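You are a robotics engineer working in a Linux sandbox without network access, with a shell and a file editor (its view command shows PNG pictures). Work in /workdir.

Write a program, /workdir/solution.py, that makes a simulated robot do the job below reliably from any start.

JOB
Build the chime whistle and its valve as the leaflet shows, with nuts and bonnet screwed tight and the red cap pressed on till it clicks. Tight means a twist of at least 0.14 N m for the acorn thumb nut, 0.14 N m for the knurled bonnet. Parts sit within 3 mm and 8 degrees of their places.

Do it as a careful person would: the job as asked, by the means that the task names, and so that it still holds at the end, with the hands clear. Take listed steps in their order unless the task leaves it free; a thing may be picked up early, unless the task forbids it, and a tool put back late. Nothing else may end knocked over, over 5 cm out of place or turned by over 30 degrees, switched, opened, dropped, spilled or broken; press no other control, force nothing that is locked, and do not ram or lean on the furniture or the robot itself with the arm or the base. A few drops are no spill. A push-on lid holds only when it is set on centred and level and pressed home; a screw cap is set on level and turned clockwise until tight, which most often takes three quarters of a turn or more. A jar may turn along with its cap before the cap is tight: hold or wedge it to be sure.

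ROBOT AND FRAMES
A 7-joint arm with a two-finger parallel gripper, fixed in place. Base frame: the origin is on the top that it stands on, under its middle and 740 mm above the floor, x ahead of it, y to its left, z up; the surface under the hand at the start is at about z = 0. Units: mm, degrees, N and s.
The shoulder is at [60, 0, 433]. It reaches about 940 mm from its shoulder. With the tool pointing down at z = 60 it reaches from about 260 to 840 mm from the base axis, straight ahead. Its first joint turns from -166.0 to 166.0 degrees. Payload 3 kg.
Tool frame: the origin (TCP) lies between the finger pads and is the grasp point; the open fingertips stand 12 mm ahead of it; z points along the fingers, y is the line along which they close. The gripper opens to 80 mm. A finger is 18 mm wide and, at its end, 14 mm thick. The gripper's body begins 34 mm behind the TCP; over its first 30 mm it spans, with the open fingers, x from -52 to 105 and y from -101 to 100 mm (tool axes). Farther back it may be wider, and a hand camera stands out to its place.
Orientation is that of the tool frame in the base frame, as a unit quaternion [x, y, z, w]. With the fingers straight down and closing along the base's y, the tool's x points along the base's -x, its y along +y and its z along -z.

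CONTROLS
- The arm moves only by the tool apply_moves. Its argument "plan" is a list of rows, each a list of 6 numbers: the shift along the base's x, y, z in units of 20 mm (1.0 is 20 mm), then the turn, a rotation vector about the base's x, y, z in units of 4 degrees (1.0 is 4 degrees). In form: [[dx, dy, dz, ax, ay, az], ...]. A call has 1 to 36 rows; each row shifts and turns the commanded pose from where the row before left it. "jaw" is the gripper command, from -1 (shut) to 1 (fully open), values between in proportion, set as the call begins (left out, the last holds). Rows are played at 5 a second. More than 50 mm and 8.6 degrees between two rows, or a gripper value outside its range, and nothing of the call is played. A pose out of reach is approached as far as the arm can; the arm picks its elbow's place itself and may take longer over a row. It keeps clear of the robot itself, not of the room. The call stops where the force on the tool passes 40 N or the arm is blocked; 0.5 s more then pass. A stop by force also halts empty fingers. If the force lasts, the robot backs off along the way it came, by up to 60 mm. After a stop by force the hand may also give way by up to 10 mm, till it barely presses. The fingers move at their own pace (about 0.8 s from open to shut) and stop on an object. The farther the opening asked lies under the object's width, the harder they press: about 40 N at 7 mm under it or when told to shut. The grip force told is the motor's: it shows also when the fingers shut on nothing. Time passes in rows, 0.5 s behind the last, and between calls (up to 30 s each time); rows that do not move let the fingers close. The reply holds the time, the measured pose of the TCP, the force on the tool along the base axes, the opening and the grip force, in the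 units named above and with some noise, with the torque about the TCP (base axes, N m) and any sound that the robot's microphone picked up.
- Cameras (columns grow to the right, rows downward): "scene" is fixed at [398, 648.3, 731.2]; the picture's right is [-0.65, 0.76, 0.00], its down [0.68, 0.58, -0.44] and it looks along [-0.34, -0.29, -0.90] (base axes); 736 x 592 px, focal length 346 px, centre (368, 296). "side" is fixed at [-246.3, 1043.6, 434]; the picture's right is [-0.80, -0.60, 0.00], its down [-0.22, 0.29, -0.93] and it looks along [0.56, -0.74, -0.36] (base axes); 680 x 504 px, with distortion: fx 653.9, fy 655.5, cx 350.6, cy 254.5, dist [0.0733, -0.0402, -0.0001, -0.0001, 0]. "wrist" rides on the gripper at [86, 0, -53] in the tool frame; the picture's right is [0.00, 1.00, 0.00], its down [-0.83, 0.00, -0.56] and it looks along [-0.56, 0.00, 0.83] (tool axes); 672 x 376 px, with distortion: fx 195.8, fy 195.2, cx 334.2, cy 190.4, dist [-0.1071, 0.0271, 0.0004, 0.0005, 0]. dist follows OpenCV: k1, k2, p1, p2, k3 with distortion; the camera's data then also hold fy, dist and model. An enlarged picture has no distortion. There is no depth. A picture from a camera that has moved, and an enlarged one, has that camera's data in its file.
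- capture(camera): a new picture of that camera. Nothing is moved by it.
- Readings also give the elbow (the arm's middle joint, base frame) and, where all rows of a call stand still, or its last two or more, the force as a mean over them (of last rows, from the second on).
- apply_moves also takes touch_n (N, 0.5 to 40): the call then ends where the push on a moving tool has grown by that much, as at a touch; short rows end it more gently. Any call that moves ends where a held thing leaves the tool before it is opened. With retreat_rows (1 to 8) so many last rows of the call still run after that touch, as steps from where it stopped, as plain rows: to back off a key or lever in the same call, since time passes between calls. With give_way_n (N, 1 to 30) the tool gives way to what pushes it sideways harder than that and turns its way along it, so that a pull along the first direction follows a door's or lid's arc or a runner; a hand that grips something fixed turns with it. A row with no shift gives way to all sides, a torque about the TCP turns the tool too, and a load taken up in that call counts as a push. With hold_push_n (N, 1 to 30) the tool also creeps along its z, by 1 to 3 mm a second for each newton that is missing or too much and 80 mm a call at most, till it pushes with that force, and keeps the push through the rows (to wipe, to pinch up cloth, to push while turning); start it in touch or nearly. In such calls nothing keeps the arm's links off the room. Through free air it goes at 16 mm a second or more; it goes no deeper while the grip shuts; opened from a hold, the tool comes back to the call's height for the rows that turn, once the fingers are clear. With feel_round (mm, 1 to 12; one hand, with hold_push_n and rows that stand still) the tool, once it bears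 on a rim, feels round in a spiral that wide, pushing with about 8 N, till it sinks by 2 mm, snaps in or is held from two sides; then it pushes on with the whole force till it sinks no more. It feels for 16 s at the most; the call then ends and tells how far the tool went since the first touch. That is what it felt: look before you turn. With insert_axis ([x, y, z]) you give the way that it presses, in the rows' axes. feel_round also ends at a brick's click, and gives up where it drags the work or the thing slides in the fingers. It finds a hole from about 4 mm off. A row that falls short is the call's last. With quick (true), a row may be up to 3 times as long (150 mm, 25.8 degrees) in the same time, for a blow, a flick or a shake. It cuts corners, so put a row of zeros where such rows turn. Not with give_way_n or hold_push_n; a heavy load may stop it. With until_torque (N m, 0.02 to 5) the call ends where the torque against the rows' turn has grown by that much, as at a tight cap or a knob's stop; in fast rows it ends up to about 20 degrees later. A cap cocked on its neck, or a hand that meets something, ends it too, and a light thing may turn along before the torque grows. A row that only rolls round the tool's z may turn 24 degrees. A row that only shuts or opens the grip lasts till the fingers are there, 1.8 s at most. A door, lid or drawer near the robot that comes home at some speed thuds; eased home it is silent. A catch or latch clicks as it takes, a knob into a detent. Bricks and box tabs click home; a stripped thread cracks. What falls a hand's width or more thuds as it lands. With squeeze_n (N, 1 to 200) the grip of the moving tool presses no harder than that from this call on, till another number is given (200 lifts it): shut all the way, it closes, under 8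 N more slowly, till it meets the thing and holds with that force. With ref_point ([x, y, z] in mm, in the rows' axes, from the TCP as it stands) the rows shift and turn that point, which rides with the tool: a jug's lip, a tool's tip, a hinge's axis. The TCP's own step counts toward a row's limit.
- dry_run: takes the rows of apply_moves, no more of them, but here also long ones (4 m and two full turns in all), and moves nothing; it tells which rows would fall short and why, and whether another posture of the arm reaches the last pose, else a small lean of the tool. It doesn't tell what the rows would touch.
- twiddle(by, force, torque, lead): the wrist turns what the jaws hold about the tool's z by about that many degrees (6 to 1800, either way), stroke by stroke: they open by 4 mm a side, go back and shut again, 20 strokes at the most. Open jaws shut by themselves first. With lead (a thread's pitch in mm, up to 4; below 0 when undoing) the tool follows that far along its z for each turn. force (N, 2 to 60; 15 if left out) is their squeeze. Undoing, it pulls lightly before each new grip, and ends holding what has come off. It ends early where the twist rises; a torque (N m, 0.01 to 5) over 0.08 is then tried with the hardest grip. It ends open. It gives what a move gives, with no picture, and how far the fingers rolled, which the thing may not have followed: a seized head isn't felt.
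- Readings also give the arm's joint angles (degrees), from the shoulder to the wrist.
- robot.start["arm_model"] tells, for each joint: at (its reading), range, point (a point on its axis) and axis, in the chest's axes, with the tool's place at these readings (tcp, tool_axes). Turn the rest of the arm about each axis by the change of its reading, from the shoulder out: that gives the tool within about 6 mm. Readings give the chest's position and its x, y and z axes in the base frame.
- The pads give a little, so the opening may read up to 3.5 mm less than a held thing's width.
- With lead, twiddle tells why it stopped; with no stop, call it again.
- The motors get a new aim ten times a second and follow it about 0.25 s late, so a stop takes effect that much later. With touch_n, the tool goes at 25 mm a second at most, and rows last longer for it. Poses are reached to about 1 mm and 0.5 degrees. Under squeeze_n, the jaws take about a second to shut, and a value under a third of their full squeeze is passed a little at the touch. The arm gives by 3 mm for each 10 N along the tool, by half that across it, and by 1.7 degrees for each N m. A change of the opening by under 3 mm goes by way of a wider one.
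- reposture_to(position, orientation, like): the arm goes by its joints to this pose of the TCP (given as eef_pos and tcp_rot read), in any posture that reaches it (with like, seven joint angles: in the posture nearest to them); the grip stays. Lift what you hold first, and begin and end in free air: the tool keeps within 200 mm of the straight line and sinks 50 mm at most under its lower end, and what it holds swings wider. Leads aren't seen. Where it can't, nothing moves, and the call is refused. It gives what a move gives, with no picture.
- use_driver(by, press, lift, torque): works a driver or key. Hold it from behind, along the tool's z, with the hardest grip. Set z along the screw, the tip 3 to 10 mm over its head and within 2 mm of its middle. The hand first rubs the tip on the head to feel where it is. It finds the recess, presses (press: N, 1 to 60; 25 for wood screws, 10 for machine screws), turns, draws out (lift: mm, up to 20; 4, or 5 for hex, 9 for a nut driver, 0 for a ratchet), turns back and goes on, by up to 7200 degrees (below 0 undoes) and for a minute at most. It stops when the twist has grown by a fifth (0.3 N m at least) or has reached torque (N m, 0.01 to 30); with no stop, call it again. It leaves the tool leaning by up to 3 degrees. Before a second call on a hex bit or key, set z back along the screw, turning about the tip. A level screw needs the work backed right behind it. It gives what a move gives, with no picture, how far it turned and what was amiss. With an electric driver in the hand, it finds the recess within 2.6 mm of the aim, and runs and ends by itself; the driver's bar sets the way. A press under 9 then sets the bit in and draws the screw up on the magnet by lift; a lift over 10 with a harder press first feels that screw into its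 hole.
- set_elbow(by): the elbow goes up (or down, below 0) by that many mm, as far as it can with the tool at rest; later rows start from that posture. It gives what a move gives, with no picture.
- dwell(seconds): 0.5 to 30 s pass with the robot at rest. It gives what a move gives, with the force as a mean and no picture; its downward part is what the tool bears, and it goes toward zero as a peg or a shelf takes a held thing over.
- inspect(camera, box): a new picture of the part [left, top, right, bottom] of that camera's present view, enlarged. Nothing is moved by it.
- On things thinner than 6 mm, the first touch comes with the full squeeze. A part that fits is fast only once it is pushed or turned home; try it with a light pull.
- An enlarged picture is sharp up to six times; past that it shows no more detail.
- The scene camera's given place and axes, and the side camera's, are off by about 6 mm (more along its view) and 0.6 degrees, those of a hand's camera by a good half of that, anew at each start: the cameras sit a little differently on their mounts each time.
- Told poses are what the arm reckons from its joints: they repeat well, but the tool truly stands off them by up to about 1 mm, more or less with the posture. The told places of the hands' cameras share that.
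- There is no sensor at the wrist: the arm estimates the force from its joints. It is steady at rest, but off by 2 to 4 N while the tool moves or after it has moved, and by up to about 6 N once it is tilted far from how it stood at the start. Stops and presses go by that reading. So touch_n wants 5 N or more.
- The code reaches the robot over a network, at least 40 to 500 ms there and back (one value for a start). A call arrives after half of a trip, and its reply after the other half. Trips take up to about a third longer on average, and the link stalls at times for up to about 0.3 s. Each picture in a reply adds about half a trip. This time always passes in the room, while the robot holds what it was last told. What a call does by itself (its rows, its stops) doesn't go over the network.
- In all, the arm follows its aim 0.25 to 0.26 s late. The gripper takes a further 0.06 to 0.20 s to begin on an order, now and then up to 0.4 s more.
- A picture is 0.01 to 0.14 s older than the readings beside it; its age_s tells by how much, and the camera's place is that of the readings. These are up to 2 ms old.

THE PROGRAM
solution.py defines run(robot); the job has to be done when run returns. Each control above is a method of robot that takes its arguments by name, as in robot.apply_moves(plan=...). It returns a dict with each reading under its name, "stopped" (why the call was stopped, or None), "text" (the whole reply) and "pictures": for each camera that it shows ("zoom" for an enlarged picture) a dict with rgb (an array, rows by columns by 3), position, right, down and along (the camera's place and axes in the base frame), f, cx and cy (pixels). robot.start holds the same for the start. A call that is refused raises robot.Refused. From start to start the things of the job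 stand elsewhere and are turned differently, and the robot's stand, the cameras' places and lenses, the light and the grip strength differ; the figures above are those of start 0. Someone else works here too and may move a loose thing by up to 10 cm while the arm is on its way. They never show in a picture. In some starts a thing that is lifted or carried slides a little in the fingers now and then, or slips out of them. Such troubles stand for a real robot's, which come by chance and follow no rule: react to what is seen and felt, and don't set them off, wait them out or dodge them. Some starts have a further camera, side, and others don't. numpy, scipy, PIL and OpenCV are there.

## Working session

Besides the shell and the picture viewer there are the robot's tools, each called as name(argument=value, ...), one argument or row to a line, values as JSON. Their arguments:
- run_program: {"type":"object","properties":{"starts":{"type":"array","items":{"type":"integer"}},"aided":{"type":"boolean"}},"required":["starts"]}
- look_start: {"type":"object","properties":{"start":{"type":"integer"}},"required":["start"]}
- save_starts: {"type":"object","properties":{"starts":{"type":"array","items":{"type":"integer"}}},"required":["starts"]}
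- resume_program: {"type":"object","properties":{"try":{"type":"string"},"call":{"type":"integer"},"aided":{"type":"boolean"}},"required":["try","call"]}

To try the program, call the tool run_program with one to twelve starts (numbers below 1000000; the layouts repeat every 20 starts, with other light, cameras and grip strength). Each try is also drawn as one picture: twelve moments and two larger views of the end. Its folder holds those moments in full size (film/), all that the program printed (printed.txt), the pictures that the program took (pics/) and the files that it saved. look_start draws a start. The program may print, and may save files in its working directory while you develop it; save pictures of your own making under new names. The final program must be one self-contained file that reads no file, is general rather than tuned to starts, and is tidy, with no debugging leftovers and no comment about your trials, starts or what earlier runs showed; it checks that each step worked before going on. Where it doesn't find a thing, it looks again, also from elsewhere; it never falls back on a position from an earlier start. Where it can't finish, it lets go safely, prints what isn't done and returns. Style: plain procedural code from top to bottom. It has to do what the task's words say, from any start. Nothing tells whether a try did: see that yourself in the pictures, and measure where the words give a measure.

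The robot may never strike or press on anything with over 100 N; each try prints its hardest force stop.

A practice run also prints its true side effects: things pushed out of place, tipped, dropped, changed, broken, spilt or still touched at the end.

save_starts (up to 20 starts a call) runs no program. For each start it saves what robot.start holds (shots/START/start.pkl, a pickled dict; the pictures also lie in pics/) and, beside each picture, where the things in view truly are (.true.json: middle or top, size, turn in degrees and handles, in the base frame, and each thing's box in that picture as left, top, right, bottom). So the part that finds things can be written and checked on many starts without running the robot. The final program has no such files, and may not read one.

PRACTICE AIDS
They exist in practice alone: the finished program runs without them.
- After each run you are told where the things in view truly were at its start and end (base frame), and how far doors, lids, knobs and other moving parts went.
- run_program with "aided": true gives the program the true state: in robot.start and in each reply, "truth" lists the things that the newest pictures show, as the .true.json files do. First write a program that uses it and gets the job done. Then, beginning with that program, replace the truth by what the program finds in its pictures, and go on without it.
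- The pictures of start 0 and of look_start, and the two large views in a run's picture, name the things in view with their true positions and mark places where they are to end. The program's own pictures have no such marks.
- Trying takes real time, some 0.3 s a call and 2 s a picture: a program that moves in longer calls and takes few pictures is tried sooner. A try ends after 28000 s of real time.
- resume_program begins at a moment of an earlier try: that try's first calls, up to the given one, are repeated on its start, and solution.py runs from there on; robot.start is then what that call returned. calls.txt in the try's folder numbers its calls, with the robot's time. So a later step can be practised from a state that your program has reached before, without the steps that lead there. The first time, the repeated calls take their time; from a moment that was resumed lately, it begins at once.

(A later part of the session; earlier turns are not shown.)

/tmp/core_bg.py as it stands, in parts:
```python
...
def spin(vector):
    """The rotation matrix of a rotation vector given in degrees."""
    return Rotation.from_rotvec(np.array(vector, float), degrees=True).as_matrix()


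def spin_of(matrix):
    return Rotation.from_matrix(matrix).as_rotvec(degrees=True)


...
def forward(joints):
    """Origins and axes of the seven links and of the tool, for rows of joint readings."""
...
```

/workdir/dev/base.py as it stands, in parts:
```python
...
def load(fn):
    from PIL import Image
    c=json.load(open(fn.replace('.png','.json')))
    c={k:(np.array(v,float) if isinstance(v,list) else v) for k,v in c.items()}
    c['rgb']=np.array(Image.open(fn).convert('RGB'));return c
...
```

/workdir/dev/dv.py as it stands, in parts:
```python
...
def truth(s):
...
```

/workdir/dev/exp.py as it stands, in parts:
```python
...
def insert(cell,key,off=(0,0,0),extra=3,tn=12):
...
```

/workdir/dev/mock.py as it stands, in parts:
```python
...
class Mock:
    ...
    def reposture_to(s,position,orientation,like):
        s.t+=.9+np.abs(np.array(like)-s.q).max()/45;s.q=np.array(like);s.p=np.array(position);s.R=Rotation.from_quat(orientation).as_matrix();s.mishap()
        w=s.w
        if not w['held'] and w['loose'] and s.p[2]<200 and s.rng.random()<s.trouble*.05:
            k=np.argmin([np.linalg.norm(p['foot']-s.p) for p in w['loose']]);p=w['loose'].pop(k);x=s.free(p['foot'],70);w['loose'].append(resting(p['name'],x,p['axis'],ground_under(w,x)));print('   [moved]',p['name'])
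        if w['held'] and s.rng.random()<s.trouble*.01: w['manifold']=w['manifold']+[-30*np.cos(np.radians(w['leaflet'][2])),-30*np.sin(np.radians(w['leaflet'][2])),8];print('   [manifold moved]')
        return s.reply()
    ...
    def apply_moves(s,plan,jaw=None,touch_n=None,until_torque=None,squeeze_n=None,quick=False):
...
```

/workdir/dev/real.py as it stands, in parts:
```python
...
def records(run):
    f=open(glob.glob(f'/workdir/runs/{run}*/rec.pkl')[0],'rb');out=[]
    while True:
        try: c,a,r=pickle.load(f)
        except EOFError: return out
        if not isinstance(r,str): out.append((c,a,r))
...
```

```bash
cd /workdir; cat > /tmp/ref.py <<'E'
import sys;sys.path.insert(0,'/workdir/dev')
from real import *
for run in ('020_start20','020_start21','020_start31','020_start12'):
    f=open(glob.glob(f'/workdir/runs/{run}*/rec.pkl')[0],'rb');q=None;op=None
    while True:
        try: c,a,r=pickle.load(f)
        except EOFError: break
        if c=='reposture_to':
            held=op is not None and gf>5 and op>2
            if isinstance(r,str) or held:
                P,F=forward(np.linspace(q,a['like'],11));t=np.degrees(np.arccos(-F[:,-1,2,2]))
                print(run[-2:],'REF' if isinstance(r,str) else 'ok ',np.round(q).astype(int),np.round(a['like']).astype(int),'p',P[0,-1].round(),P[-1,-1].round(),'tilt',t[[0,5,10]].round(), '' if isinstance(r,str) else np.abs(np.array(r['joint angles'])-a['like']).max().round())
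        if not isinstance(r,str) and 'joint angles' in r: q=r['joint angles'];op=r['opening'];gf=r['grasp_force']
E
python3 /tmp/ref.py | uniq | cut -c1-200
```

```text
20 ok  [ 42 -16 -14 164  -8  31 118] [-15   4  -1 141  -1  35 105] p [365. 179. 266.] [ 521. -132.  265.] tilt [1. 2. 1.] 2.0
20 ok  [ 80  16   0 159  -2   5  81] [ 53  15   0 140   0  25  80] p [125. 364. 130.] [359. 384. 195.] tilt [0. 0. 0.] 1.0
20 ok  [104  34 -17 109  -8  40 102] [ 85  44  -7  95 -19  82  41] p [109. 624. 195.] [241. 515. 174.] tilt [15. 28. 45.] 2.0
20 ok  [ 86  44  -9  94 -18  82  40] [ 65  53   3  80 -30 123 -20] p [242. 516. 174.] [343. 401. 239.] tilt [45. 63. 80.] 0.0
20 ok  [  54   47    2   84   -2   48 -124] [  68   29    1  117   -1   34 -126] p [469. 590. 187.] [278. 554. 186.] tilt [0. 0. 0.] 3.0
20 ok  [  65   29    4  117   -3   34 -125] [  81   11    0  150    0   19 -129] p [278. 554. 187.] [125. 426. 182.] tilt [0. 0. 0.] 1.0
20 ok  [  48   52    7   59  -10   80 -200] [  51   30    3   95   -6   67 -193] p [529. 565. 279.] [442. 508. 292.] tilt [12. 12. 12.] 3.0
20 ok  [  48   30    7   95   -8   67 -192] [  55    8    0  131   -2   53 -186] p [442. 507. 293.] [343. 392. 280.] tilt [12. 12. 12.] 4.0
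20 REF [  76   16  -71  163 -152  -27  -38] [  65   17  -36  147  -75    7 -106] p [211.  36. 196.] [434. 239. 176.] tilt [12. 12. 24.] 
20 REF [  76   16  -71  163 -152  -27  -38] [ 61  15 -32 155 -76 -11 -23] p [211.  36. 196.] [345. 263. 171.] tilt [12.  6. 14.] 
20 REF [  76   16  -71  163 -152  -27  -38] [  66   17  -36  147  -79    7 -117] p [211.  36. 196.] [424. 242. 173.] tilt [12. 11. 24.] 
20 REF [  76   16  -71  163 -152  -27  -38] [ 65  17 -36 148 -70   6 -96] p [211.  36. 196.] [435. 238. 177.] tilt [12. 11. 23.] 
20 REF [  76   16  -71  163 -152  -27  -38] [ 64  16 -35 149 -66   3 -84] p [211.  36. 196.] [426. 242. 177.] tilt [12. 10. 20.] 
20 REF [  76   16  -71  163 -152  -27  -38] [ 63  -5 -36 154 -76  16 -39] p [211.  36. 196.] [437. 233. 273.] tilt [12. 16. 29.] 
20 REF [  93   13  -86  162 -158  -31  -30] [  93   15  -42  159  -79   -5 -103] p [210.  37. 218.] [230. 309. 159.] tilt [12.  5. 12.] 
20 ok  [  93   13  -86  162 -158  -31  -30] [ 76  17 -32 163 -91 -19 -38] p [210.  37. 218.] [166. 263. 151.] tilt [12.  9. 11.] 3.0
20 REF [ 73  17 -29 163 -92 -19 -38] [ 60  21  22 164 -24  -8 -46] p [166. 262. 151.] [ 26. 350. 126.] tilt [11. 11. 12.] 
20 REF [  99    7  -49  153 -140  -25   18] [102  12 -29 154 -73  -3 -89] p [167. 263. 220.] [105. 405. 186.] tilt [11. 17. 17.] 
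21 ok  [  0  12   0 170   0  -2  76] [ -5   4   0 158   0  18  75] p [364.   5. 130.] [448. -28. 195.] tilt [0. 0. 0.] 2.0
21 ok  [-32  13  -2 156   2  12  10] [ -2  -1  -2 158   0  22   0] p [ 389. -219.  155.] [448. -27. 220.] tilt [0. 0. 0.] 5.0
21 ok  [-18   6  -1 154   0  20  11] [ 40  -6   0 172   0  14  10] p [ 450. -135.  198.] [300. 200. 196.] tilt [0. 0. 0.] 5.0
21 ok  [  20   41    0  104    0   35 -160] [   8   21    0  133    0   27 -170] p [665. 221. 141.] [577.  72. 187.] tilt [0. 0. 0.] 0.0
21 ok  [   8   20    0  133   -1   27 -169] [  -4    0    0  161    0   19 -180] p [576.  72. 187.] [430. -27. 205.] tilt [0. 0. 0.] 3.0
21 ok  [  38   14   -2  168  -11   -2 -162] [  -4    5    0  158    0   17 -165] p [298. 198. 127.] [447. -28. 191.] tilt [0. 1. 0.] 1.0
31 ok  [ -5  16   5 163 138  -2  42] [ 24  15   3 165  69  -2  47] p [253. -56. 126.] [345.  46. 128.] tilt [0. 1. 1.] 0.0
31 ok  [ 24  15   3 165  69  -2  47] [ 52  14   0 168   0  -2  53] p [345.  46. 128.] [250. 250. 126.] tilt [1. 1. 0.] 4.0
31 ok  [  90   24 -112  163   42   22   -1] [ 34  22 -76 150  27  23   3] p [ 379. -218.  267.] [ 343. -347.  234.] tilt [12. 12. 11.] 0.0
31 ok  [ 33  22 -76 150  27  23   3] [-22  20 -39 137  13  24   7] p [ 342. -347.  233.] [ 275. -467.  212.] tilt [11. 10.  8.] 1.0
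31 ok  [-23  20 -39 137  13  24   7] [-79  19  -3 124  -2  26  11] p [ 275. -467.  212.] [ 150. -599.  266.] tilt [ 8.  8. 12.] 1.0
31 ok  [ 19   1  10 163  -9  12  35] [-30  13   0 137  14  76  10] p [386. 184. 202.] [ 367. -125.  224.] tilt [ 5. 21. 48.] 1.0
31 ok  [ 42  27   8 134 -52  46 -24] [-16  16  17 143  -6  63 -92] p [385. 294. 127.] [376.  12. 180.] tilt [33. 34. 41.] 1.0
31 ok  [-14  16  16 143  -5  63 -92] [ -73    5   27  151   41   81 -160] p [375.  13. 180.] [ 339. -100.  265.] tilt [41. 51. 64.] 5.0
31 ok  [  28   59    3   58   -7   90 -188] [ -9  31   4 107  20  83 -86] p [660. 324. 204.] [558.  33. 229.] tilt [26. 35. 46.] 1.0
31 ok  [ -9  31   5 107  20  83 -85] [-45   4   5 155  48  77  17] p [558.  33. 229.] [341. -57. 248.] tilt [46. 56. 64.] 10.0
31 ok  [-72  17  -1 134   1  29  16] [-87  15  38 142  78   0   2] p [ 206. -496.  207.] [ 343. -417.  232.] tilt [ 0. 21. 28.] 2.0
31 REF [-84  15  36 142  78   0   2] [-101   13   78  149  155  -30  -13] p [ 343. -417.  231.] [ 293. -140.  237.] tilt [28. 20.  0.] 
31 REF [-84  15  36 142  78   0   2] [-73  14  49 149 153 -24 -85] p [ 343. -417.  231.] [ 293. -140.  197.] tilt [28. 18.  0.] 
31 ok  [-84  15  36 142  78   0   2] [-75 -25   0 145   0  60   4] p [ 343. -417.  231.] [ 164. -389.  427.] tilt [28. 24.  0.] 2.0
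31 ok  [-73 -25  -2 145  -1  60   5] [-36 -25  -1 145   0  60  17] p [ 165. -390.  427.] [ 382. -243.  427.] tilt [0. 0. 0.] 0.0
31 ok  [-36 -25  -1 145  -1  60  17] [  1 -25   0 145   0  60  28] p [ 382. -243.  426.] [463.   6. 427.] tilt [0. 0. 0.] 0.0
31 ok  [  1 -25   0 145   0  60  28] [  6  -5 -24 147 -76  18  30] p [464.   6. 427.] [ 538. -138.  329.] tilt [ 0. 25. 36.] 4.0
31 REF [  1  -5 -20 147 -76  18  30] [  10   14  -49  149 -153  -24   31] p [ 538. -138.  329.] [ 293. -141.  197.] tilt [36. 27.  0.] 
31 REF [  1  -5 -20 147 -76  18  30] [  22   18  -63  151 -141  -26  107] p [ 538. -138.  329.] [ 293. -141.  197.] tilt [36. 25.  0.] 
31 REF [  1  -5 -20 147 -76  18  30] [  10   14  -49  149 -153  -24   31] p [ 538. -138.  329.] [ 293. -141.  197.] tilt [36. 27.  0.] 
31 ok  [  1  -5 -20 147 -76  18  30] [-23   1   3 148   0   4  16] p [ 538. -138.  329.] [ 556. -186.  316.] tilt [36. 27. 27.] 26.0
31 ok  [  3   1 -23 148   2   4  14] [-48   8  26 149  77 -10   3] p [ 556. -187.  316.] [ 443. -274.  255.] tilt [27. 30. 27.] 3.0
31 REF [-47   7  25 149  74  -9   5] [-72  14  49 149 153 -24 -10] p [ 443. -275.  256.] [ 293. -140.  197.] tilt [27. 18.  0.] 
31 ok  [-30   0  -6 159   0  -6  69] [ 29  10   1 170   0   0  60] p [ 442. -276.  279.] [325. 150. 137.] tilt [27. 14.  0.] 3.0
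12 ok  [ 29  41   0 106   0  33  44] [  0   3   0 156   0  21  47] p [615. 309. 134.] [462.  -4. 208.] tilt [0. 0. 0.] 2.0
12 ok  [   9   32    3  114   -3   34 -136] [  2  -6   2 159   1  27 -99] p [654. 127. 173.] [445.  26. 246.] tilt [0. 0. 0.] 5.0
12 ok  [ 16  48   2  87  -2  45 -11] [  9  24   1 121  -1  35 -11] p [733. 216. 158.] [631. 100. 214.] tilt [0. 0. 0.] 1.0
12 ok  [ 10  24   0 121   0  35 -12] [  3   0  -1 155   0  26 -10] p [631. 100. 214.] [467.  14. 232.] tilt [0. 0. 0.] 4.0
12 ok  [-54   4  -1 142   0  34 -40] [  2  -9  -1 158  -1  31 -40] p [ 330. -391.  266.] [450.   9. 266.] tilt [0. 0. 0.] 2.0
12 ok  [  3  24 -12 148   2  -2  20] [ 18  19  -6 146  75 -13 -24] p [520. -93. 137.] [516. -33. 191.] tilt [12. 19. 23.] 3.0
12 REF [ 19  19  -7 147  72 -12 -21] [ 34  14   0 145 148 -23 -68] p [515. -33. 191.] [355.  97. 197.] tilt [23. 21. 12.] 
12 REF [ 19  19  -7 147  72 -12 -21] [  -2   -4   20  165   17   30 -161] p [515. -33. 191.] [356.  96. 197.] tilt [23. 12. 12.] 
12 REF [ 19  19  -7 147  72 -12 -21] [  -4   -6   26  169   47   20 -125] p [515. -33. 191.] [355.  96. 197.] tilt [23. 14. 12.] 
12 ok  [ 19  19  -7 147  72 -12 -21] [ 75  21 -50 158  53   4  30] p [515. -33. 191.] [447.  48. 175.] tilt [23. 17. 13.] 0.0
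12 ok  [ 75  21 -50 158  53   5  30] [131  22 -94 169  33  21  82] p [447.  47. 175.] [356.  97. 197.] tilt [13. 12. 12.] 2.0
12 ok  [-46   3  -4 155   0  22 100] [ 18 -18   0 172   0  26  96] p [ 322. -310.  213.] [356.  96. 243.] tilt [0. 0. 0.] 2.0
12 ok  [-30  14  -1 161   0   6  -1] [  18   -6    0  172    1   14 -175] p [ 373. -184.  140.] [356.  96. 197.] tilt [0. 0. 0.] 1.0
12 ok  [-30  12 -17 171 -54  -4  37] [  6  -3  13 171   3  12   4] p [ 288. -146.  131.] [356.  96. 186.] tilt [0. 2. 0.] 2.0
```

```bash
cd /workdir; sed -n 172,184p runs/020_start20/calls.txt | cut -c1-200; cat > solution.py <<'E'
import sys; sys.path.insert(0,'/workdir/dev')
from real import *
def run(robot):
    q0=np.array(robot.start['joint angles']);print('start',q0,robot.start['eef_pos'],robot.start['opening'])
    cur=[q0]
    def to(q,like=True,tag=''):
        q=np.array(q,float);P,F=forward(q);k=dict(like=q.tolist()) if like else {}
        try:
            r=robot.reposture_to(position=P[-1].tolist(),orientation=Rotation.from_matrix(F[-1]).as_quat().tolist(),**k)
            print(tag,'ok ',cur[0].round().astype(int),'->',q.round().astype(int),'got',np.round(r['joint angles']).astype(int),r['time'],r['stopped'],r['opening']);cur[0]=np.array(r['joint angles']);return True
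        except robot.Refused as e:
            print(tag,'REF',cur[0].round().astype(int),'->',q.round().astype(int),str(e)[:40]);return False
    A=np.array([65,17,-36,147,-75,7,-106.]);B=np.array([61,15,-32,155,-76,-11,-23.])
    to(A,tag='whole')
    for s in (.1,.25,.5,.75,1): to(q0+s*(A-q0),tag=f'{s}')
    if not to(q0,tag='back whole'):
        for s in (.75,.5,.25,0): to(q0+s*(A-q0),tag=f'back {s}')
    for s in (.8,.6,.5,.33):
        if to(q0+s*(B-q0),tag=f'B {s}'): break
    if not to(q0,tag='back'): to((q0+cur[0])/2,tag='half');to(q0,tag='back')
    if to(A,False,'nolike'):
        if not to(q0,tag='back'): to((q0+cur[0])/2,tag='half');to(q0,tag='back')
    robot.apply_moves(plan=[[0]*6]*3,jaw=0)
    to(A,tag='empty whole')
    to(q0,tag='empty back')
E
```

```text
172 294.3 s inspect
173 295.9 s apply_moves
174 297.8 s apply_moves
175 298.8 s apply_moves
176 299.0 s inspect
177 300.5 s apply_moves
178 302.3 s apply_moves
179 305.8 s apply_moves
180 306.6 s apply_moves
181 307.8 s apply_moves
182 308.7 s apply_moves
183 311.4 s reposture_to
184 312.9 s apply_moves
```

resume_program(
  try="020_start20",
  call=178,
  aided=true,
)

```text
start 20: the program ran to its end; ended at 326 s after 17 calls; force stops 0; side effects: none; picture: runs/021_start20/film.png
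truly, at the start (base frame, mm): whistle manifold middle [354.0, 302.0, 70.0], turned -83.0 degrees; small steam chamber middle [125.0, 365.0, 11.0], turned 69.0 degrees; small whistle spindle middle [127.0, 622.0, 9.0], turned 82.0 degrees; small whistle bell middle [529.0, 566.0, 23.0], turned 33.0 degrees; middle steam chamber middle [265.0, 470.0, 11.0], turned 145.0 degrees; middle whistle spindle middle [269.0, 742.0, 35.0], turned 119.0 degrees; middle whistle bell middle [249.0, 362.0, 29.0], turned -115.0 degrees; large steam chamber middle [184.0, 554.0, 21.0], turned 106.0 degrees; large whistle spindle middle [467.0, 592.0, 52.0], turned 167.0 degrees; large whistle bell middle [215.0, 278.0, 36.0], turned -34.0 degrees; valve spring middle [238.0, 175.0, 15.0], turned 52.0 degrees; valve plunger middle [304.0, 153.0, 6.0], turned -159.0 degrees; acorn thumb nut middle [295.0, -64.0, 23.0], turned -150.0 degrees; acorn thumb nut middle [231.0, -138.0, 13.0], turned -129.0 degrees; acorn thumb nut middle [209.0, 36.0, 23.0], turned 102.0 degrees; knurled bonnet middle [377.0, -113.0, 17.0], turned -97.0 degrees
truly, at the end (base frame, mm): whistle manifold middle [354.0, 302.0, 70.0], turned -83.0 degrees; small steam chamber middle [343.0, 393.0, 43.0], turned 42.0 degrees; small whistle spindle middle [343.0, 393.0, 73.0], turned -157.0 degrees; small whistle bell middle [343.0, 393.0, 84.0], turned 19.0 degrees; middle steam chamber middle [265.0, 470.0, 11.0], turned 145.0 degrees; middle whistle spindle middle [269.0, 742.0, 35.0], turned 119.0 degrees; middle whistle bell middle [249.0, 362.0, 29.0], turned -115.0 degrees; large steam chamber middle [184.0, 554.0, 21.0], turned 106.0 degrees; large whistle spindle middle [125.0, 426.0, 42.0],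 turned -165.0 degrees; large whistle bell middle [215.0, 278.0, 36.0], turned -34.0 degrees; valve spring middle [238.0, 175.0, 15.0], turned 52.0 degrees; valve plunger middle [525.0, -124.0, 6.0], turned 161.0 degrees; acorn thumb nut middle [295.0, -64.0, 23.0], turned -150.0 degrees; acorn thumb nut middle [231.0, -138.0, 13.0], turned -129.0 degrees; acorn thumb nut middle [209.0, 35.0, 23.0], turned 102.0 degrees; knurled bonnet middle [377.0, -113.0, 17.0], turned -97.0 degrees
start [  76.1   15.7  -71.2  162.7 -151.9  -27.1  -37.5] [210.3, 36.5, 195.9] 18.9
whole REF [  76   16  -71  163 -152  -27  -38] -> [  65   17  -36  147  -75    7 -106] it found no way there; nothing moved
0.1 ok  [  76   16  -71  163 -152  -27  -38] -> [  75   16  -68  161 -144  -24  -44] got [  73   15  -65  161 -147  -23  -41] 303.5 None 18.9
0.25 ok  [  73   15  -65  161 -147  -23  -41] -> [  73   16  -62  159 -133  -19  -55] got [  72   16  -60  158 -135  -18  -52] 304.6 None 18.9
0.5 ok  [  72   16  -60  158 -135  -18  -52] -> [  71   16  -54  155 -113  -10  -72] got [  69   17  -51  153 -121  -10  -62] 305.9 None 18.9
0.75 ok  [  69   17  -51  153 -121  -10  -62] -> [ 68  17 -45 151 -94  -2 -89] got [ 65  16 -42 151 -95  -1 -88] 307.6 None 18.9
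1 ok  [ 65  16 -42 151 -95  -1 -88] -> [  65   17  -36  147  -75    7 -106] got [  62   16  -33  147  -76    8 -106] 308.9 None 18.9
back whole REF [  62   16  -33  147  -76    8 -106] -> [  76   16  -71  163 -152  -27  -38] it found no way there; nothing moved
back 0.75 ok  [  62   16  -33  147  -76    8 -106] -> [ 68  17 -45 151 -94  -2 -89] got [ 65  16 -42 151 -95   0 -89] 310.3 None 18.9
back 0.5 ok  [ 65  16 -42 151 -95   0 -89] -> [  71   16  -54  155 -113  -10  -72] got [  68   16  -51  155 -115   -9  -71] 311.6 None 18.9
back 0.25 ok  [  68   16  -51  155 -115   -9  -71] -> [  73   16  -62  159 -133  -19  -55] got [  73   16  -62  159 -133  -18  -54] 312.9 None 18.9
back 0 ok  [  73   16  -62  159 -133  -18  -54] -> [  76   16  -71  163 -152  -27  -38] got [  75   16  -70  162 -152  -27  -37] 314.2 None 18.9
B 0.8 ok  [  75   16  -70  162 -152  -27  -37] -> [ 64  15 -40 157 -91 -14 -26] got [ 62  15 -38 157 -90 -14 -27] 316.5 None 18.9
back ok  [ 62  15 -38 157 -90 -14 -27] -> [  76   16  -71  163 -152  -27  -38] got [  75   16  -70  162 -153  -27  -36] 318.8 None 18.9
nolike REF [  75   16  -70  162 -153  -27  -36] -> [  65   17  -36  147  -75    7 -106] it found no way there; nothing moved
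empty whole ok  [  75   16  -70  162 -153  -27  -36] -> [  65   17  -36  147  -75    7 -106] got [  63   16  -34  147  -76    8 -106] 323.4 None 40.0
empty back ok  [  63   16  -34  147  -76    8 -106] -> [  76   16  -71  163 -152  -27  -38] got [  76   16  -71  163 -152  -27  -37] 326.1 None 40.0
```

```bash
cd /workdir; ls runs | tail -3; pgrep -af python | head; for f in /tmp/o_0.txt /tmp/o_2.txt /tmp/o_3.txt /tmp/o_4.txt; do echo == $f; grep -v ': done' $f | grep -v seat | cut -c1-170 | head -14; done; cat dev/pl.py dev/why.py
```

```text
020_start21
020_start31
021_start20
== /tmp/o_0.txt
  247s cpu 182 p65 small bell: the small bell is not in sight
  325s cpu 264 p84 large bell: the large bell is not where it was
  338s cpu 335 p88 large bell: the large bell is not where it was
  353s cpu 363 p91 large bell: the large bell is not where it was
  363s cpu 391 p94 large bell: the large bell is not where it was
  375s cpu 419 p97 large bell: the large bell is not where it was
  385s cpu 447 p100 large bell: the large bell is not where it was
  398s cpu 475 p103 large bell: the large bell is not where it was
  795s cpu 551 p141 plunger: the plunger cannot be taken
  798s cpu 556 p141 plunger: the plunger cannot be taken
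  798s cpu 562 p141 plunger: the plunger cannot be taken
  798s cpu 567 p141 plunger: the plunger cannot be taken
  798s cpu 574 p141 plunger: the plunger cannot be taken
  798s cpu 579 p141 plunger: the plunger cannot be taken
== /tmp/o_2.txt
  261s cpu  66 p73 small bell: the small bell is not in sight
   [down] small bell [499.66 349.9   13.68] 90
   [down] middle bell [550.19 400.19  16.39] 90
  427s cpu 105 p105 large bell: the large bell is not where it was
  439s cpu 108 p108 large bell: the large bell is not where it was
  449s cpu 112 p111 large bell: the large bell is not where it was
  464s cpu 115 p114 large bell: the large bell is not where it was
  474s cpu 119 p117 large bell: the large bell is not where it was
  485s cpu 122 p120 large bell: the large bell is not where it was
  495s cpu 126 p123 large bell: the large bell is not where it was
  507s cpu 129 p126 large bell: the large bell is not where it was
  517s cpu 133 p129 large bell: the large bell is not where it was
  529s cpu 136 p133 large bell: the large bell is not where it was
  542s cpu 140 p137 large bell: the large bell is not where it was
== /tmp/o_3.txt
   [HIT] -6.2 [401.22 365.38  91.5 ] 11.9
Traceback (most recent call last):
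  File "/workdir/dev/mock.py", line 151, in <module>
    core.print=pr;core.run(m)
                  ~~~~~~~~^^^
  File "/workdir/core.py", line 1966, in run
    carry_out(cell, steps[0])
    ~~~~~~~~~^^^^^^^^^^^^^^^^
  File "/workdir/core.py", line 1926, in carry_out
    tighten(cell, step)
    ~~~~~~~^^^^^^^^^^^^
  File "/workdir/core.py", line 1846, in tighten
    turned, stopped = sweep(cell, centre, min(span, 60 if stiff else span), span / 360 * (not stiff), 8 if stiff else 24,
                      ~~~~~^^^^^^^^^^^^^^^^^^^^^^^^^^^^^^^^^^^^^^^^^^^^^^^^^^^^^^^^^^^^^^^^^^^^^^^^^^^^^^^^^^^^^^^^^^^^^^
== /tmp/o_4.txt
   [down] middle bell [550.3  400.21  16.42] 90
   [REACH] [313.57   5.39 120.83] [ -0.7   22.41   6.75 148.73 164.07  -9.35 108.44]
   [REACH] [313.57   5.39 120.9 ] [ -0.88  22.37   7.55 148.94 161.98  -9.32 117.63]
   [REACH] [313.57   5.39 120.9 ] [ -0.63  22.41   6.64 148.73 164.22  -9.35 114.82]
   [down] plunger [400.36 100.01  22.  ] 0
  571s cpu 390 p113 nut on the large bell: the nut cannot be taken
  571s cpu 412 p113 nut on the large bell: the nut cannot be taken
  571s cpu 431 p113 nut on the large bell: the nut cannot be taken
  571s cpu 450 p113 nut on the large bell: the nut cannot be taken
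  571s cpu 468 p113 nut on the large bell: the nut cannot be taken
  571s cpu 489 p113 nut on the large bell: the nut cannot be taken
  571s cpu 508 p113 nut on the large bell: the nut cannot be taken
  571s cpu 529 p113 nut on the large bell: the nut cannot be taken
  571s cpu 552 p113 nut on the large bell: the nut cannot be taken
import sys;sys.path.insert(0,'/workdir/dev')
from mock import *
def world(lay,k,seed=0,lying=0):
    m=Mock(lay,seed,0,lying);cell=core.new_cell(m);w=m.w
    cell.update(manifold=w['manifold'].copy(),wall=w['wall'],leaflet=w['leaflet'],boards=list(w['boards']))
    cell['joints']=np.array([0,0,0,150,0,30,0.])
    for st in STEPS[:k]:
        p=[q for q in w['loose'] if q['name']==st['name']][0];w['loose']=[q for q in w['loose'] if q is not p]
        for c in (cell,w): core.enter_built(c,st,st.get('tight',st['home']))
    cell['loose']=[dict(p,merit=.8) for p in w['loose']];return m,cell
if __name__=='__main__':
  for lay in eval(sys.argv[1]):
    out=[]
    for k in eval(sys.argv[2]):
        m,cell=world(lay,k,0,float(sys.argv[3]) if len(sys.argv)>3 else 0);st=STEPS[k];p=[q for q in cell['loose'] if q['name']==st['name']][0]
        t=time.time();pl=plan_pick(cell,p,st);t=time.time()-t
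        s=f"{k}:{'L' if p['axis'][2]<.9 else ''}"+(f"{pl['key'][0]}/{pl['cost']:.0f}" if pl else 'NONE')+f'({t:.0f}s)'*(t>2)
        if 'tight' in st:
            t=time.time();ps=plan_strokes(cell,st);s+=f"[{ps and ps['span']} {time.time()-t:.0f}s]"
        out.append(s)
    print(lay,*out,flush=True)
import sys;sys.path.insert(0,'/workdir/dev')
from pl import *
import collections
for lay,k in eval(sys.argv[1]):
    m,cell=world(lay,k,0,float(sys.argv[2]) if len(sys.argv)>2 else 0);st=STEPS[k];p=[q for q in cell['loose'] if q['name']==st['name']][0]
    print(lay,st['title'],p['foot'],p['axis'],'man',cell['manifold'],relative(cell['manifold'],p['foot']),'leaf',relative(cell['leaflet'],p['foot']))
    room=room_of(cell,p,False);n=collections.Counter();keys={}
    for cost,key,hold,R in grasps(p):
        q=p['foot']-R@hold['foot'];n['all']+=1
        if hand_clearance(room,q,R,hold['width']+8)<.6: continue
        n['clear']+=1;low=posture_for(room,q,R)
        if not low: continue
        n['reach']+=1;way = unit(UP - R[:, 2]) if R[2, 2] > -0.9 else UP
        high=posture_for(room, q + HOVER * way, R, low[0], 0.03)
        if not high or high[1]>low[1]+5: continue
        n['high']+=1;keys[key]=hold
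    print(dict(n),sorted({k[0] for k in keys}))
    vp=core.viewpoint
    for key in list(keys)[::max(1,len(keys)//6)]:
        c=[0]
        def v(*a): c[0]+=1;return vp(*a)
        core.viewpoint=v;r=plan_placing(cell,room,keys[key],st);core.viewpoint=vp;print('  ',key,'ways',c[0],r and round(r['cost'],1))
```

```bash
cd /workdir; cat > /tmp/rad.py <<'E'
import sys;sys.path.insert(0,'/workdir/dev')
from dv import *
for s in range(20):
    T=truth(s);m=[t for t in T if t['name']=='manifold'][0]
    P=[(round(np.linalg.norm(t['centre'][:2]-[60,0])),t['name'],int(t['tilt'])) for t in T if t['name']!='manifold']
    P.sort();print(s,'man',m['centre'][:2],round(np.linalg.norm(m['centre'][:2]-[60,0])),len(P),[p for p in P if p[0]<270],P[-1])
E
python3 /tmp/rad.py; grep -n -A22 'spring' runs/020_start21/trace.txt | cut -c1-220 | head -40
```

```text
0 man [354. 301.] 421 15 [(153, 'nut', 0), (220, 'nut', 0), (244, 'nut', 0), (250, 'spring', 0)] (771, 'middle spindle', 0)
1 man [384. -93.] 337 15 [(123, 'spring', 0), (217, 'nut', 0), (249, 'plunger', 0), (254, 'large bell', 0)] (651, 'middle chamber', 0)
2 man [411.  48.] 354 15 [(191, 'nut', 0), (251, 'bonnet', 0), (251, 'nut', 0)] (811, 'middle bell', 90)
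3 man [309. 364.] 441 15 [(231, 'bonnet', 0), (248, 'nut', 0)] (835, 'large bell', 0)
4 man [395. -38.] 337 15 [(153, 'nut', 0), (246, 'plunger', 0)] (799, 'middle bell', 90)
5 man [ 405. -308.] 462 15 [(226, 'bonnet', 0)] (831, 'small bell', 0)
6 man [370. 204.] 371 15 [(138, 'spring', 0), (222, 'nut', 0)] (710, 'large spindle', 0)
7 man [ 300. -330.] 408 15 [(231, 'large bell', 0)] (815, 'middle spindle', 0)
8 man [283. 354.] 418 15 [(180, 'nut', 0), (265, 'nut', 0)] (854, 'large spindle', 0)
9 man [440.  -7.] 380 15 [(198, 'spring', 0), (265, 'nut', 0)] (750, 'small spindle', 94)
10 man [383.  56.] 328 15 [(203, 'nut', 0), (235, 'nut', 0)] (750, 'middle spindle', 0)
11 man [358. -75.] 307 15 [(201, 'nut', 0), (241, 'bonnet', 0), (251, 'middle bell', 0)] (685, 'small bell', 90)
12 man [424.  34.] 366 15 [] (800, 'large chamber', 0)
13 man [ 263. -400.] 449 15 [(183, 'large bell', 0), (189, 'large chamber', 0), (189, 'small chamber', 0), (243, 'small bell', 0), (244, 'middle spindle', 0)] (850, 'nut', 0)
14 man [330. 300.] 404 15 [(256, 'bonnet', 0)] (822, 'small bell', 0)
15 man [419.   1.] 359 15 [(185, 'nut', 0), (208, 'spring', 0), (227, 'large bell', 0), (247, 'plunger', 0)] (781, 'middle bell', 0)
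16 man [423.  34.] 365 15 [(181, 'nut', 0), (214, 'bonnet', 0)] (791, 'small chamber', 0)
17 man [190. 379.] 401 15 [(186, 'plunger', 0)] (816, 'middle spindle', 0)
18 man [516.  49.] 459 15 [(260, 'plunger', 0)] (817, 'small bell', 0)
19 man [237. 364.] 405 15 [(199, 'bonnet', 0), (205, 'nut', 0), (250, 'plunger', 0)] (837, 'large spindle', 0)
228:## spring: a move fell short (None)
229-208 apply_m plan=2x[ 0.  0. 20.  0.  0.  0.] -> tim=372.0 eef=[200.5, -14.1, 97.7] for=[-0.6, -1.5, -1.6] wri=[0.32, -0.17, -0.33] ope=27.7 joi=[-142.7, -20.4, 154.6, 172.8, 35.7, 25.1, -206.2]
230-209 apply_m plan=6x[-0.3 -0.6 95.   0.   0.   0. ] -> tim=372.8 eef=[201.2, -13.1, 116.0] for=[0.5, -1.3, -0.3] wri=[0.37, -0.09, -0.18] ope=27.7 joi=[-119.8, -18.9, 134.6, 173.9, 40.2, 31.9, -209.0]
231-210 apply_m plan=4x[78.  -7.2 87.   0.   0.   0. ] -> tim=377.7 eef=[279.7, -19.9, 203.3] for=[0.2, -2.6, -2.3] wri=[0.36, -0.01, -0.28] ope=27.7 joi=[-68.5, -17.4, 71.8, 165.7, 18.3, 54.9, -197.6]
232-211 repostu -> tim=379.8 eef=[275.7, -22.7, 219.1] for=[-0.1, -1.3, -1.7] wri=[0.36, 0.04, -0.18] ope=27.7 joi=[-27.4, -14.6, 25.9, 169.2, 4.7, 53.2, -187.4]
233-212 repostu -> tim=381.8 eef=[244.1, -17.0, 203.3] for=[0.2, -0.8, 0.1] wri=[0.29, -0.02, -0.1] ope=27.7 joi=[8.6, -12.9, -14.1, 172.8, -6.8, 51.7, -178.6]
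234-213 apply_m plan=6x[ -40.4    3.8 -111.4   -0.     0.     0. ] jaw=-0.31 -> tim=385.9 eef=[204.0, -13.4, 91.5] for=[0.6, -3.1, 0.3] wri=[0.47, -0.09, -0.27] ope=27.7 joi=[-142.6, -22.5, 155.6, 171.4, 39.1, 25.1, -208
235-214 inspect box=[301, 123, 373, 211] ->
236-215 apply_m plan=3x[-13.1   0.2 -47.1  -0.    0.    0. ] -> tim=387.3 eef=[200.8, -13.7, 77.9] for=[-0.6, -2.8, 0.2] wri=[0.4, -0.26, -0.21] ope=27.7 joi=[-150.9, -25.8, 163.5, 170.2, 39.2, 21.6, -208.9]
237:## spring: a move fell short (None)
238-216 apply_m plan=2x[ 0.  0. 20.  0.  0.  0.] -> tim=388.4 eef=[200.4, -14.0, 98.2] for=[0.7, -2.5, 1.3] wri=[0.39, -0.36, -0.29] ope=27.7 joi=[-142.1, -20.3, 154.1, 172.8, 35.7, 25.4, -206.3]
239-217 apply_m plan=6x[-0.4 -0.3 95.7  0.   0.   0. ] -> tim=389.2 eef=[201.2, -14.1, 116.8] for=[-1.4, -2.9, -0.1] wri=[0.42, -0.19, -0.29] ope=27.7 joi=[-118.9, -18.9, 133.5, 173.9, 40.2, 32.2, -209.1]
240-218 apply_m plan=4x[77.3 -7.7 86.2  0.   0.   0. ] -> tim=393.9 eef=[278.4, -20.7, 203.3] for=[-0.9, -1.0, 0.6] wri=[0.29, -0.16, -0.16] ope=27.7 joi=[-67.5, -17.2, 70.4, 166.1, 18.1, 54.5, -197.8]
241-219 repostu -> tim=396.0 eef=[274.2, -22.7, 218.8] for=[0.1, 0.0, -1.7] wri=[0.05, -0.09, -0.1] ope=27.7 joi=[-27.7, -14.7, 26.4, 169.3, 4.9, 53.2, -187.6]
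242-220 repostu -> tim=398.0 eef=[244.5, -16.4, 203.2] for=[-0.4, -2.8, -0.4] wri=[0.48, -0.09, -0.27] ope=27.7 joi=[8.8, -12.6, -14.1, 172.6, -6.6, 51.9, -178.7]
243-221 apply_m plan=6x[ -40.4    3.7 -111.4   -0.    -0.     0. ] jaw=-0.31 -> tim=402.2 eef=[204.4, -13.2, 92.0] for=[-0.6, -2.8, -0.8] wri=[0.34, -0.21, -0.35] ope=27.7 joi=[-142.1, -22.5, 155.2, 171.3, 39.1, 25.3, -2
244-222 inspect box=[301, 122, 373, 210] ->
245-223 apply_m plan=3x[-14.   -0.1 -47.1  -0.    0.    0. ] -> tim=403.6 eef=[200.2, -13.3, 77.6] for=[-0.3, -1.8, 0.4] wri=[0.32, -0.09, -0.11] ope=27.7 joi=[-151.0, -25.8, 163.9, 170.4, 39.7, 21.3, -209.2]
246:## spring: a move fell short (None)
247-224 apply_m plan=2x[ 0.  0. 20.  0.  0.  0.] -> tim=404.6 eef=[200.1, -13.3, 97.7] for=[-1.2, -2.3, -1.8] wri=[0.31, -0.05, -0.3] ope=27.7 joi=[-142.7, -20.3, 154.7, 172.9, 35.8, 24.9, -206.3]
248-225 apply_m plan=6x[-0.1  0.  95.5  0.   0.   0. ] -> tim=405.5 eef=[201.2, -13.1, 116.5] for=[1.1, -2.4, -3.0] wri=[0.27, 0.06, -0.18] ope=27.7 joi=[-119.2, -19.2, 134.0, 173.7, 40.1, 32.5, -208.8]
249-226 apply_m plan=4x[78.3 -7.3 87.3  0.   0.   0. ] -> tim=410.2 eef=[280.8, -20.1, 204.5] for=[-0.3, -2.0, -1.0] wri=[0.26, -0.05, -0.21] ope=27.7 joi=[-67.8, -17.2, 70.7, 165.7, 18.1, 54.9, -197.6]
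250-227 repostu -> tim=412.4 eef=[275.2, -23.3, 219.6] for=[1.0, -3.3, -0.7] wri=[0.4, -0.05, -0.22] ope=27.7 joi=[-26.8, -14.6, 25.1, 169.2, 4.4, 53.3, -187.2]
251-228 repostu -> tim=414.4 eef=[244.1, -17.0, 203.2] for=[-0.5, -2.3, -0.6] wri=[0.44, -0.12, -0.18] ope=27.7 joi=[8.5, -12.8, -14.1, 172.7, -6.7, 51.8, -178.6]
252-229 apply_m plan=6x[ -40.4    3.7 -111.4    0.     0.    -0. ] jaw=-0.31 -> tim=418.4 eef=[203.8, -13.2, 91.7] for=[-0.8, -1.5, 1.0] wri=[0.24, -0.26, -0.12] ope=27.7 joi=[-142.4, -22.6, 155.6, 171.4, 39.5, 25.1, -20
253-230 inspect box=[301, 123, 373, 210] ->
254-231 apply_m plan=3x[-12.9  -0.1 -47.1  -0.    0.    0. ] -> tim=419.9 eef=[200.2, -13.6, 77.3] for=[0.0, -3.0, 1.0] wri=[0.47, -0.12, -0.25] ope=27.7 joi=[-151.1, -25.9, 163.8, 170.3, 39.6, 21.3, -209.2]
255:## spring: a move fell short (None)
256-232 apply_m plan=2x[ 0.  0. 20.  0.  0.  0.] -> tim=420.9 eef=[200.5, -13.7, 98.1] for=[0.9, -3.7, -0.9] wri=[0.42, 0.04, -0.33] ope=27.7 joi=[-142.4, -20.2, 154.4, 172.9, 35.6, 25.2, -206.2]
257-233 apply_m plan=7x[ 0.3 -0.1 96.6  0.   0.   0. ] -> tim=422.0 eef=[201.0, -13.3, 116.5] for=[1.5, -3.3, -0.9] wri=[0.38, 0.02, -0.31] ope=27.7 joi=[-118.8, -19.1, 133.8, 173.8, 39.8, 32.2, -208.2]
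258-234 apply_m plan=4x[78.1 -7.4 87.1  0.   0.   0. ] -> tim=426.4 eef=[279.7, -20.5, 204.4] for=[0.4, -2.1, 0.1] wri=[0.5, 0.02, -0.28] ope=27.7 joi=[-67.3, -17.4, 70.2, 165.9, 18.3, 54.8, -198.0]
259-235 repostu -> tim=428.6 eef=[275.0, -22.8, 219.8] for=[1.0, -2.2, -0.8] wri=[0.39, 0.05, -0.23] ope=27.7 joi=[-26.5, -14.7, 24.9, 169.2, 4.5, 53.4, -187.3]
260-236 repostu -> tim=430.5 eef=[244.4, -17.3, 203.2] for=[1.1, -1.6, 0.2] wri=[0.31, 0.08, -0.15] ope=27.7 joi=[8.5, -12.6, -14.1, 172.6, -6.6, 51.8, -178.7]
261-237 apply_m plan=6x[ -40.4    3.7 -111.4   -0.     0.     0. ] jaw=-0.31 -> tim=434.7 eef=[204.2, -13.5, 91.9] for=[0.6, -2.9, 0.4] wri=[0.39, -0.09, -0.24] ope=27.7 joi=[-142.4, -22.5, 155.3, 171.3, 39.1, 25.3, -208
262-238 inspect box=[301, 122, 373, 210] ->
263-239 apply_m plan=3x[-14.    0.1 -47.1  -0.    0.    0. ] -> tim=436.1 eef=[200.1, -13.7, 77.5] for=[0.4, -2.8, 0.4] wri=[0.43, -0.11, -0.19] ope=27.7 joi=[-150.8, -25.9, 163.7, 170.3, 39.4, 21.3, -208.7]
264:## spring: a move fell short (None)
265-240 apply_m plan=2x[ 0.  0. 20.  0.  0.  0.] -> tim=437.2 eef=[200.6, -13.9, 97.3] for=[-0.4, -0.6, -1.3] wri=[0.15, -0.04, -0.17] ope=27.7 joi=[-142.3, -20.5, 154.5, 172.7, 35.7, 25.1, -206.0]
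266-241 apply_m plan=6x[ 0.5 -0.2 95.7  0.   0.   0. ] -> tim=438.0 eef=[201.4, -14.0, 116.5] for=[-0.5, -1.1, -1.0] wri=[0.22, -0.07, -0.13] ope=27.7 joi=[-119.0, -19.1, 133.8, 173.9, 40.3, 32.0, -208.9]
267-242 apply_m plan=4x[77.6 -7.7 86.6  0.   0.   0. ] -> tim=443.0 eef=[279.1, -20.9, 204.2] for=[1.0, -3.1, -2.8] wri=[0.45, 0.16, -0.31] ope=27.7 joi=[-67.7, -17.4, 70.6, 165.9, 18.2, 54.9, -197.8]
```

```bash
cd /workdir; cat > dev/dik.py <<'E'
import sys;sys.path.insert(0,'/workdir/dev')
from real import *
def moves():
    out=[]
    for run in ('020_start20','020_start21','020_start31','020_start12'):
        prev=None
        for c,a,r in records(run):
            if 'joint angles' not in r: continue
            if c=='apply_moves' and prev is not None:
                d=np.linalg.norm(np.subtract(r['eef_pos'],prev['eef_pos']));pl=np.array(a['plan'])
                if d>40 and np.abs(pl[:,3:]).sum()*4<30: out.append((np.array(prev['joint angles']),np.array(r['joint angles']),d,r['time']-prev['time']))
            prev=r
    return out
def track(q,p,R,W=np.ones(7),bias=0):
    P,F=forward(q);p0,R0=P[-1],F[-1];tw=spin_of(R@R0.T);n=int(np.linalg.norm(p-p0)/6)+2
    for s in list(np.linspace(0,1,n+1)[1:])+[1]:
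        P,F=forward(q);ax=F[:7,:,2]*np.array([1,1,1,-1,1,-1,1])[:,None]
        J=np.vstack([np.cross(ax,P[-1]-P[:7]).T,300*ax.T])
        e=np.append(p0+s*(p-p0)-P[-1],300*np.radians(spin_of(spin(s*tw)@R0@F[-1].T)))
        G=W[:,None]*J.T@np.linalg.inv(J*W@J.T+np.eye(6)*1);q=q+np.degrees(G@e)
    return q
if __name__=='__main__':
    M=moves();print(len(M));E=[]
    for a,b,d,t in M:
        P,F=forward(b);q=track(a,P[-1],F[-1]);E.append(np.abs(q-b).max())
    E=np.array(E);print(np.percentile(E,[50,75,90,95,99]))
    last=None
    for k in np.argsort(-E)[:45]:
        a,b,d,t=M[k];P,F=forward(b)
        if last is not None and np.abs(a-last).max()<4: continue
        last=a;print(a.round().astype(int),'->',b.round().astype(int),'pred',track(a,P[-1],F[-1]).round().astype(int),round(d),round(t,1))
E
python3 dev/dik.py
```

```text
173
[  0.57   1.04   4.11   6.97 162.83]
[   9  -13  -14  173   -7   52 -179] -> [-143  -22  156  171   39   25 -209] pred [   8   19   -7  173    7   20 -187] 119 4.1
[  -6  -12    3  173   -2   51 -182] -> [-142  -23  155  171   39   25 -208] pred [  -6   18    0  173   -9   20 -176] 118 3.7
[ 26  27   9 168  20 -15  97] -> [ 42 -16 -14 164  -8  31 118] pred [ 57 -17 -30 164 -18  32 125] 198 2.7
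[-144   16   80  153  -25    9 -192] -> [ -64   39   -3  141  -40  -21 -176] pred [ -70   38    5  143  -27  -20 -190] 184 2.6
[  10   31   15  127   -5   -1 -194] -> [  16   47    8  120  -13  -11 -187] pred [  15   47   10  120   -5  -11 -194] 110 1.7
[ 30  26   4 168  11 -14 101] -> [ 25  40   9 162  17 -22  98] pred [ 28  40   5 162  11 -22 103] 49 2.1
[ 35  -6   5 172   2  14   9] -> [ 40  26  -1 165  -2 -11  12] pred [ 42  26  -4 165  -8 -11  16] 115 1.4
[   6    6   -4  158    2   16 -102] -> [   1   24    0  154   -1    2 -101] pred [   3   24    0  154    5    2 -105] 87 4.8
[-29  22   6 161  37 -16   0] -> [-29  32   4 155  28 -20   7] pred [-32  33   8 154  34 -20   1] 46 1.3
[-26   2  -4 162   2  16  -2] -> [-30  23   0 157   0   0  -1] pred [-29  23   0 157   6   0  -5] 92 2.0
[ 31   3  -4 164 -20   7  44] -> [ 43  29 -16 156 -24 -12  51] pred [ 44  29 -18 156 -29 -12  55] 107 1.7
[-13   4  -3 141  -1  35 105] -> [-12  34  -3 136   6  10 100] pred [-14  34  -1 136   1  10 104] 185 1.9
[  6   5  -4 158   1  18 -12] -> [  2  20   0 155   1   5 -12] pred [  4  20  -1 155   5   5 -15] 73 2.4
[  13   27  -18  163 -121   -5  -78] -> [  76   16  -71  163 -152  -27  -38] pred [  79   17  -74  163 -149  -28  -42] 105 1.8
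[  4  27  -6 157 149   5  30] -> [ 10  38 -10 153 150  13  32] pred [  7  38  -9 153 153  12  28] 49 1.4
[100  48 -13 104 -10  30 106] -> [102  56 -14 100  -5  28 104] pred [ 99  55 -12 100  -9  28 107] 49 2.6
[-29  32   4 155  27 -20   7] -> [  90   24 -112  163   42   22   -1] pred [  92   22 -115  163   38   21    2] 186 2.6
[-119  -19  134  174   40   32 -209] -> [ -68  -17   70  166   18   54 -198] pred [ -70  -20   74  166   21   55 -200] 116 4.7
[ 66  25 -26 163  44   1  74] -> [129  22 -92 168  35  21  81] pred [130  21 -93 169  32  20  83] 87 3.0
[-49  37   0 146   5  -2  96] -> [-49  24  -1 151   2   6  98] pred [-47  24  -1 151   5   6  96] 65 2.3
[-119  -19  134  174   40   32 -209] -> [ -68  -17   71  166   18   55 -198] pred [ -70  -19   74  166   21   56 -200] 119 4.7
[  16   47    8  120  -13  -11 -187] -> [   8   31   16  127  -16   -1 -184] pred [   9   31   16  127  -13   -1 -187] 111 8.6
[ -5  17   3 160 148  -2  29] -> [  4  27  -6 157 149   5  30] pred [  2  27  -5 157 151   5  27] 41 1.4
[-31   6  -3 157   2  18  10] -> [-33  22   0 153   2   4  10] pred [-32  22   0 153   4   4   8] 82 1.6
[  28   79    4   49   -9   79 -188] -> [  29   73    2   50   -7   84 -188] pred [  28   73    4   50   -9   84 -188] 65 1.3
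[-78  51  -3 114   2   4   9] -> [-78  36  -3 121  -1  11  10] pred [-77  36  -4 121   2  11   9] 98 1.9
[-120  -19  135  174   40   32 -209] -> [ -68  -17   72  166   18   55 -198] pred [ -70  -19   74  166   20   55 -199] 118 4.9
[-78  19  -3 124  -1  26  10] -> [-78  44  -3 118   1   6   8] pred [-79  44  -2 118   0   6  10] 184 1.7
[  4  -3  16 171   3  12   4] -> [  7   9   5 169 -21   2  20] pred [  8   9   4 169 -19   2  19] 42 2.9
[-49  24  -1 151   2   6  98] -> [-46   3  -4 155   0  22 100] pred [-48   3  -2 155   0  22 100] 106 2.0
[-27  18  -1 143  18  65   7] -> [-29  38   2 137  19  53   4] pred [-27  38   1 137  20  53   3] 110 5.4
[-47   7  -3 155   1  19  99] -> [-48  24  -1 151   4   6  97] pred [-49  23  -1 151   3   6  98] 84 2.0
[  42   42   -3  157   -7  -19 -164] -> [  41   26   -4  164   -9  -10 -163] pred [  41   26   -3  165   -8  -10 -164] 65 1.5
[  -2   10   -2  157    1   13 -181] -> [  -3   23    0  154    1    3 -181] pred [  -3   23   -1  154    3    3 -182] 60 1.8
[  72   15  -68  163 -154  -26  -36] -> [  12   27  -17  163 -124   -4  -75] pred [  13   27  -17  162 -124   -5  -74] 102 1.9
[  80   20    1  149   -2   12 -127] -> [  80   29    0  146   -3    6 -126] pred [  81   29    0  146   -2    5 -127] 50 1.3
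[  29   73    2   50   -7   84 -188] -> [  28   59    3   58   -7   90 -188] pred [  29   59    2   58   -6   89 -189] 118 1.7
[ -64   39   -3  141  -40  -21 -176] -> [-103   21   35  149  -46   -2 -175] pred [-103   21   35  149  -48   -2 -174] 114 7.6
[-74  20   0 133   0  27  16] -> [-73  35   0 130   1  16  16] pred [-74  35   0 130   0  16  16] 100 1.8
```

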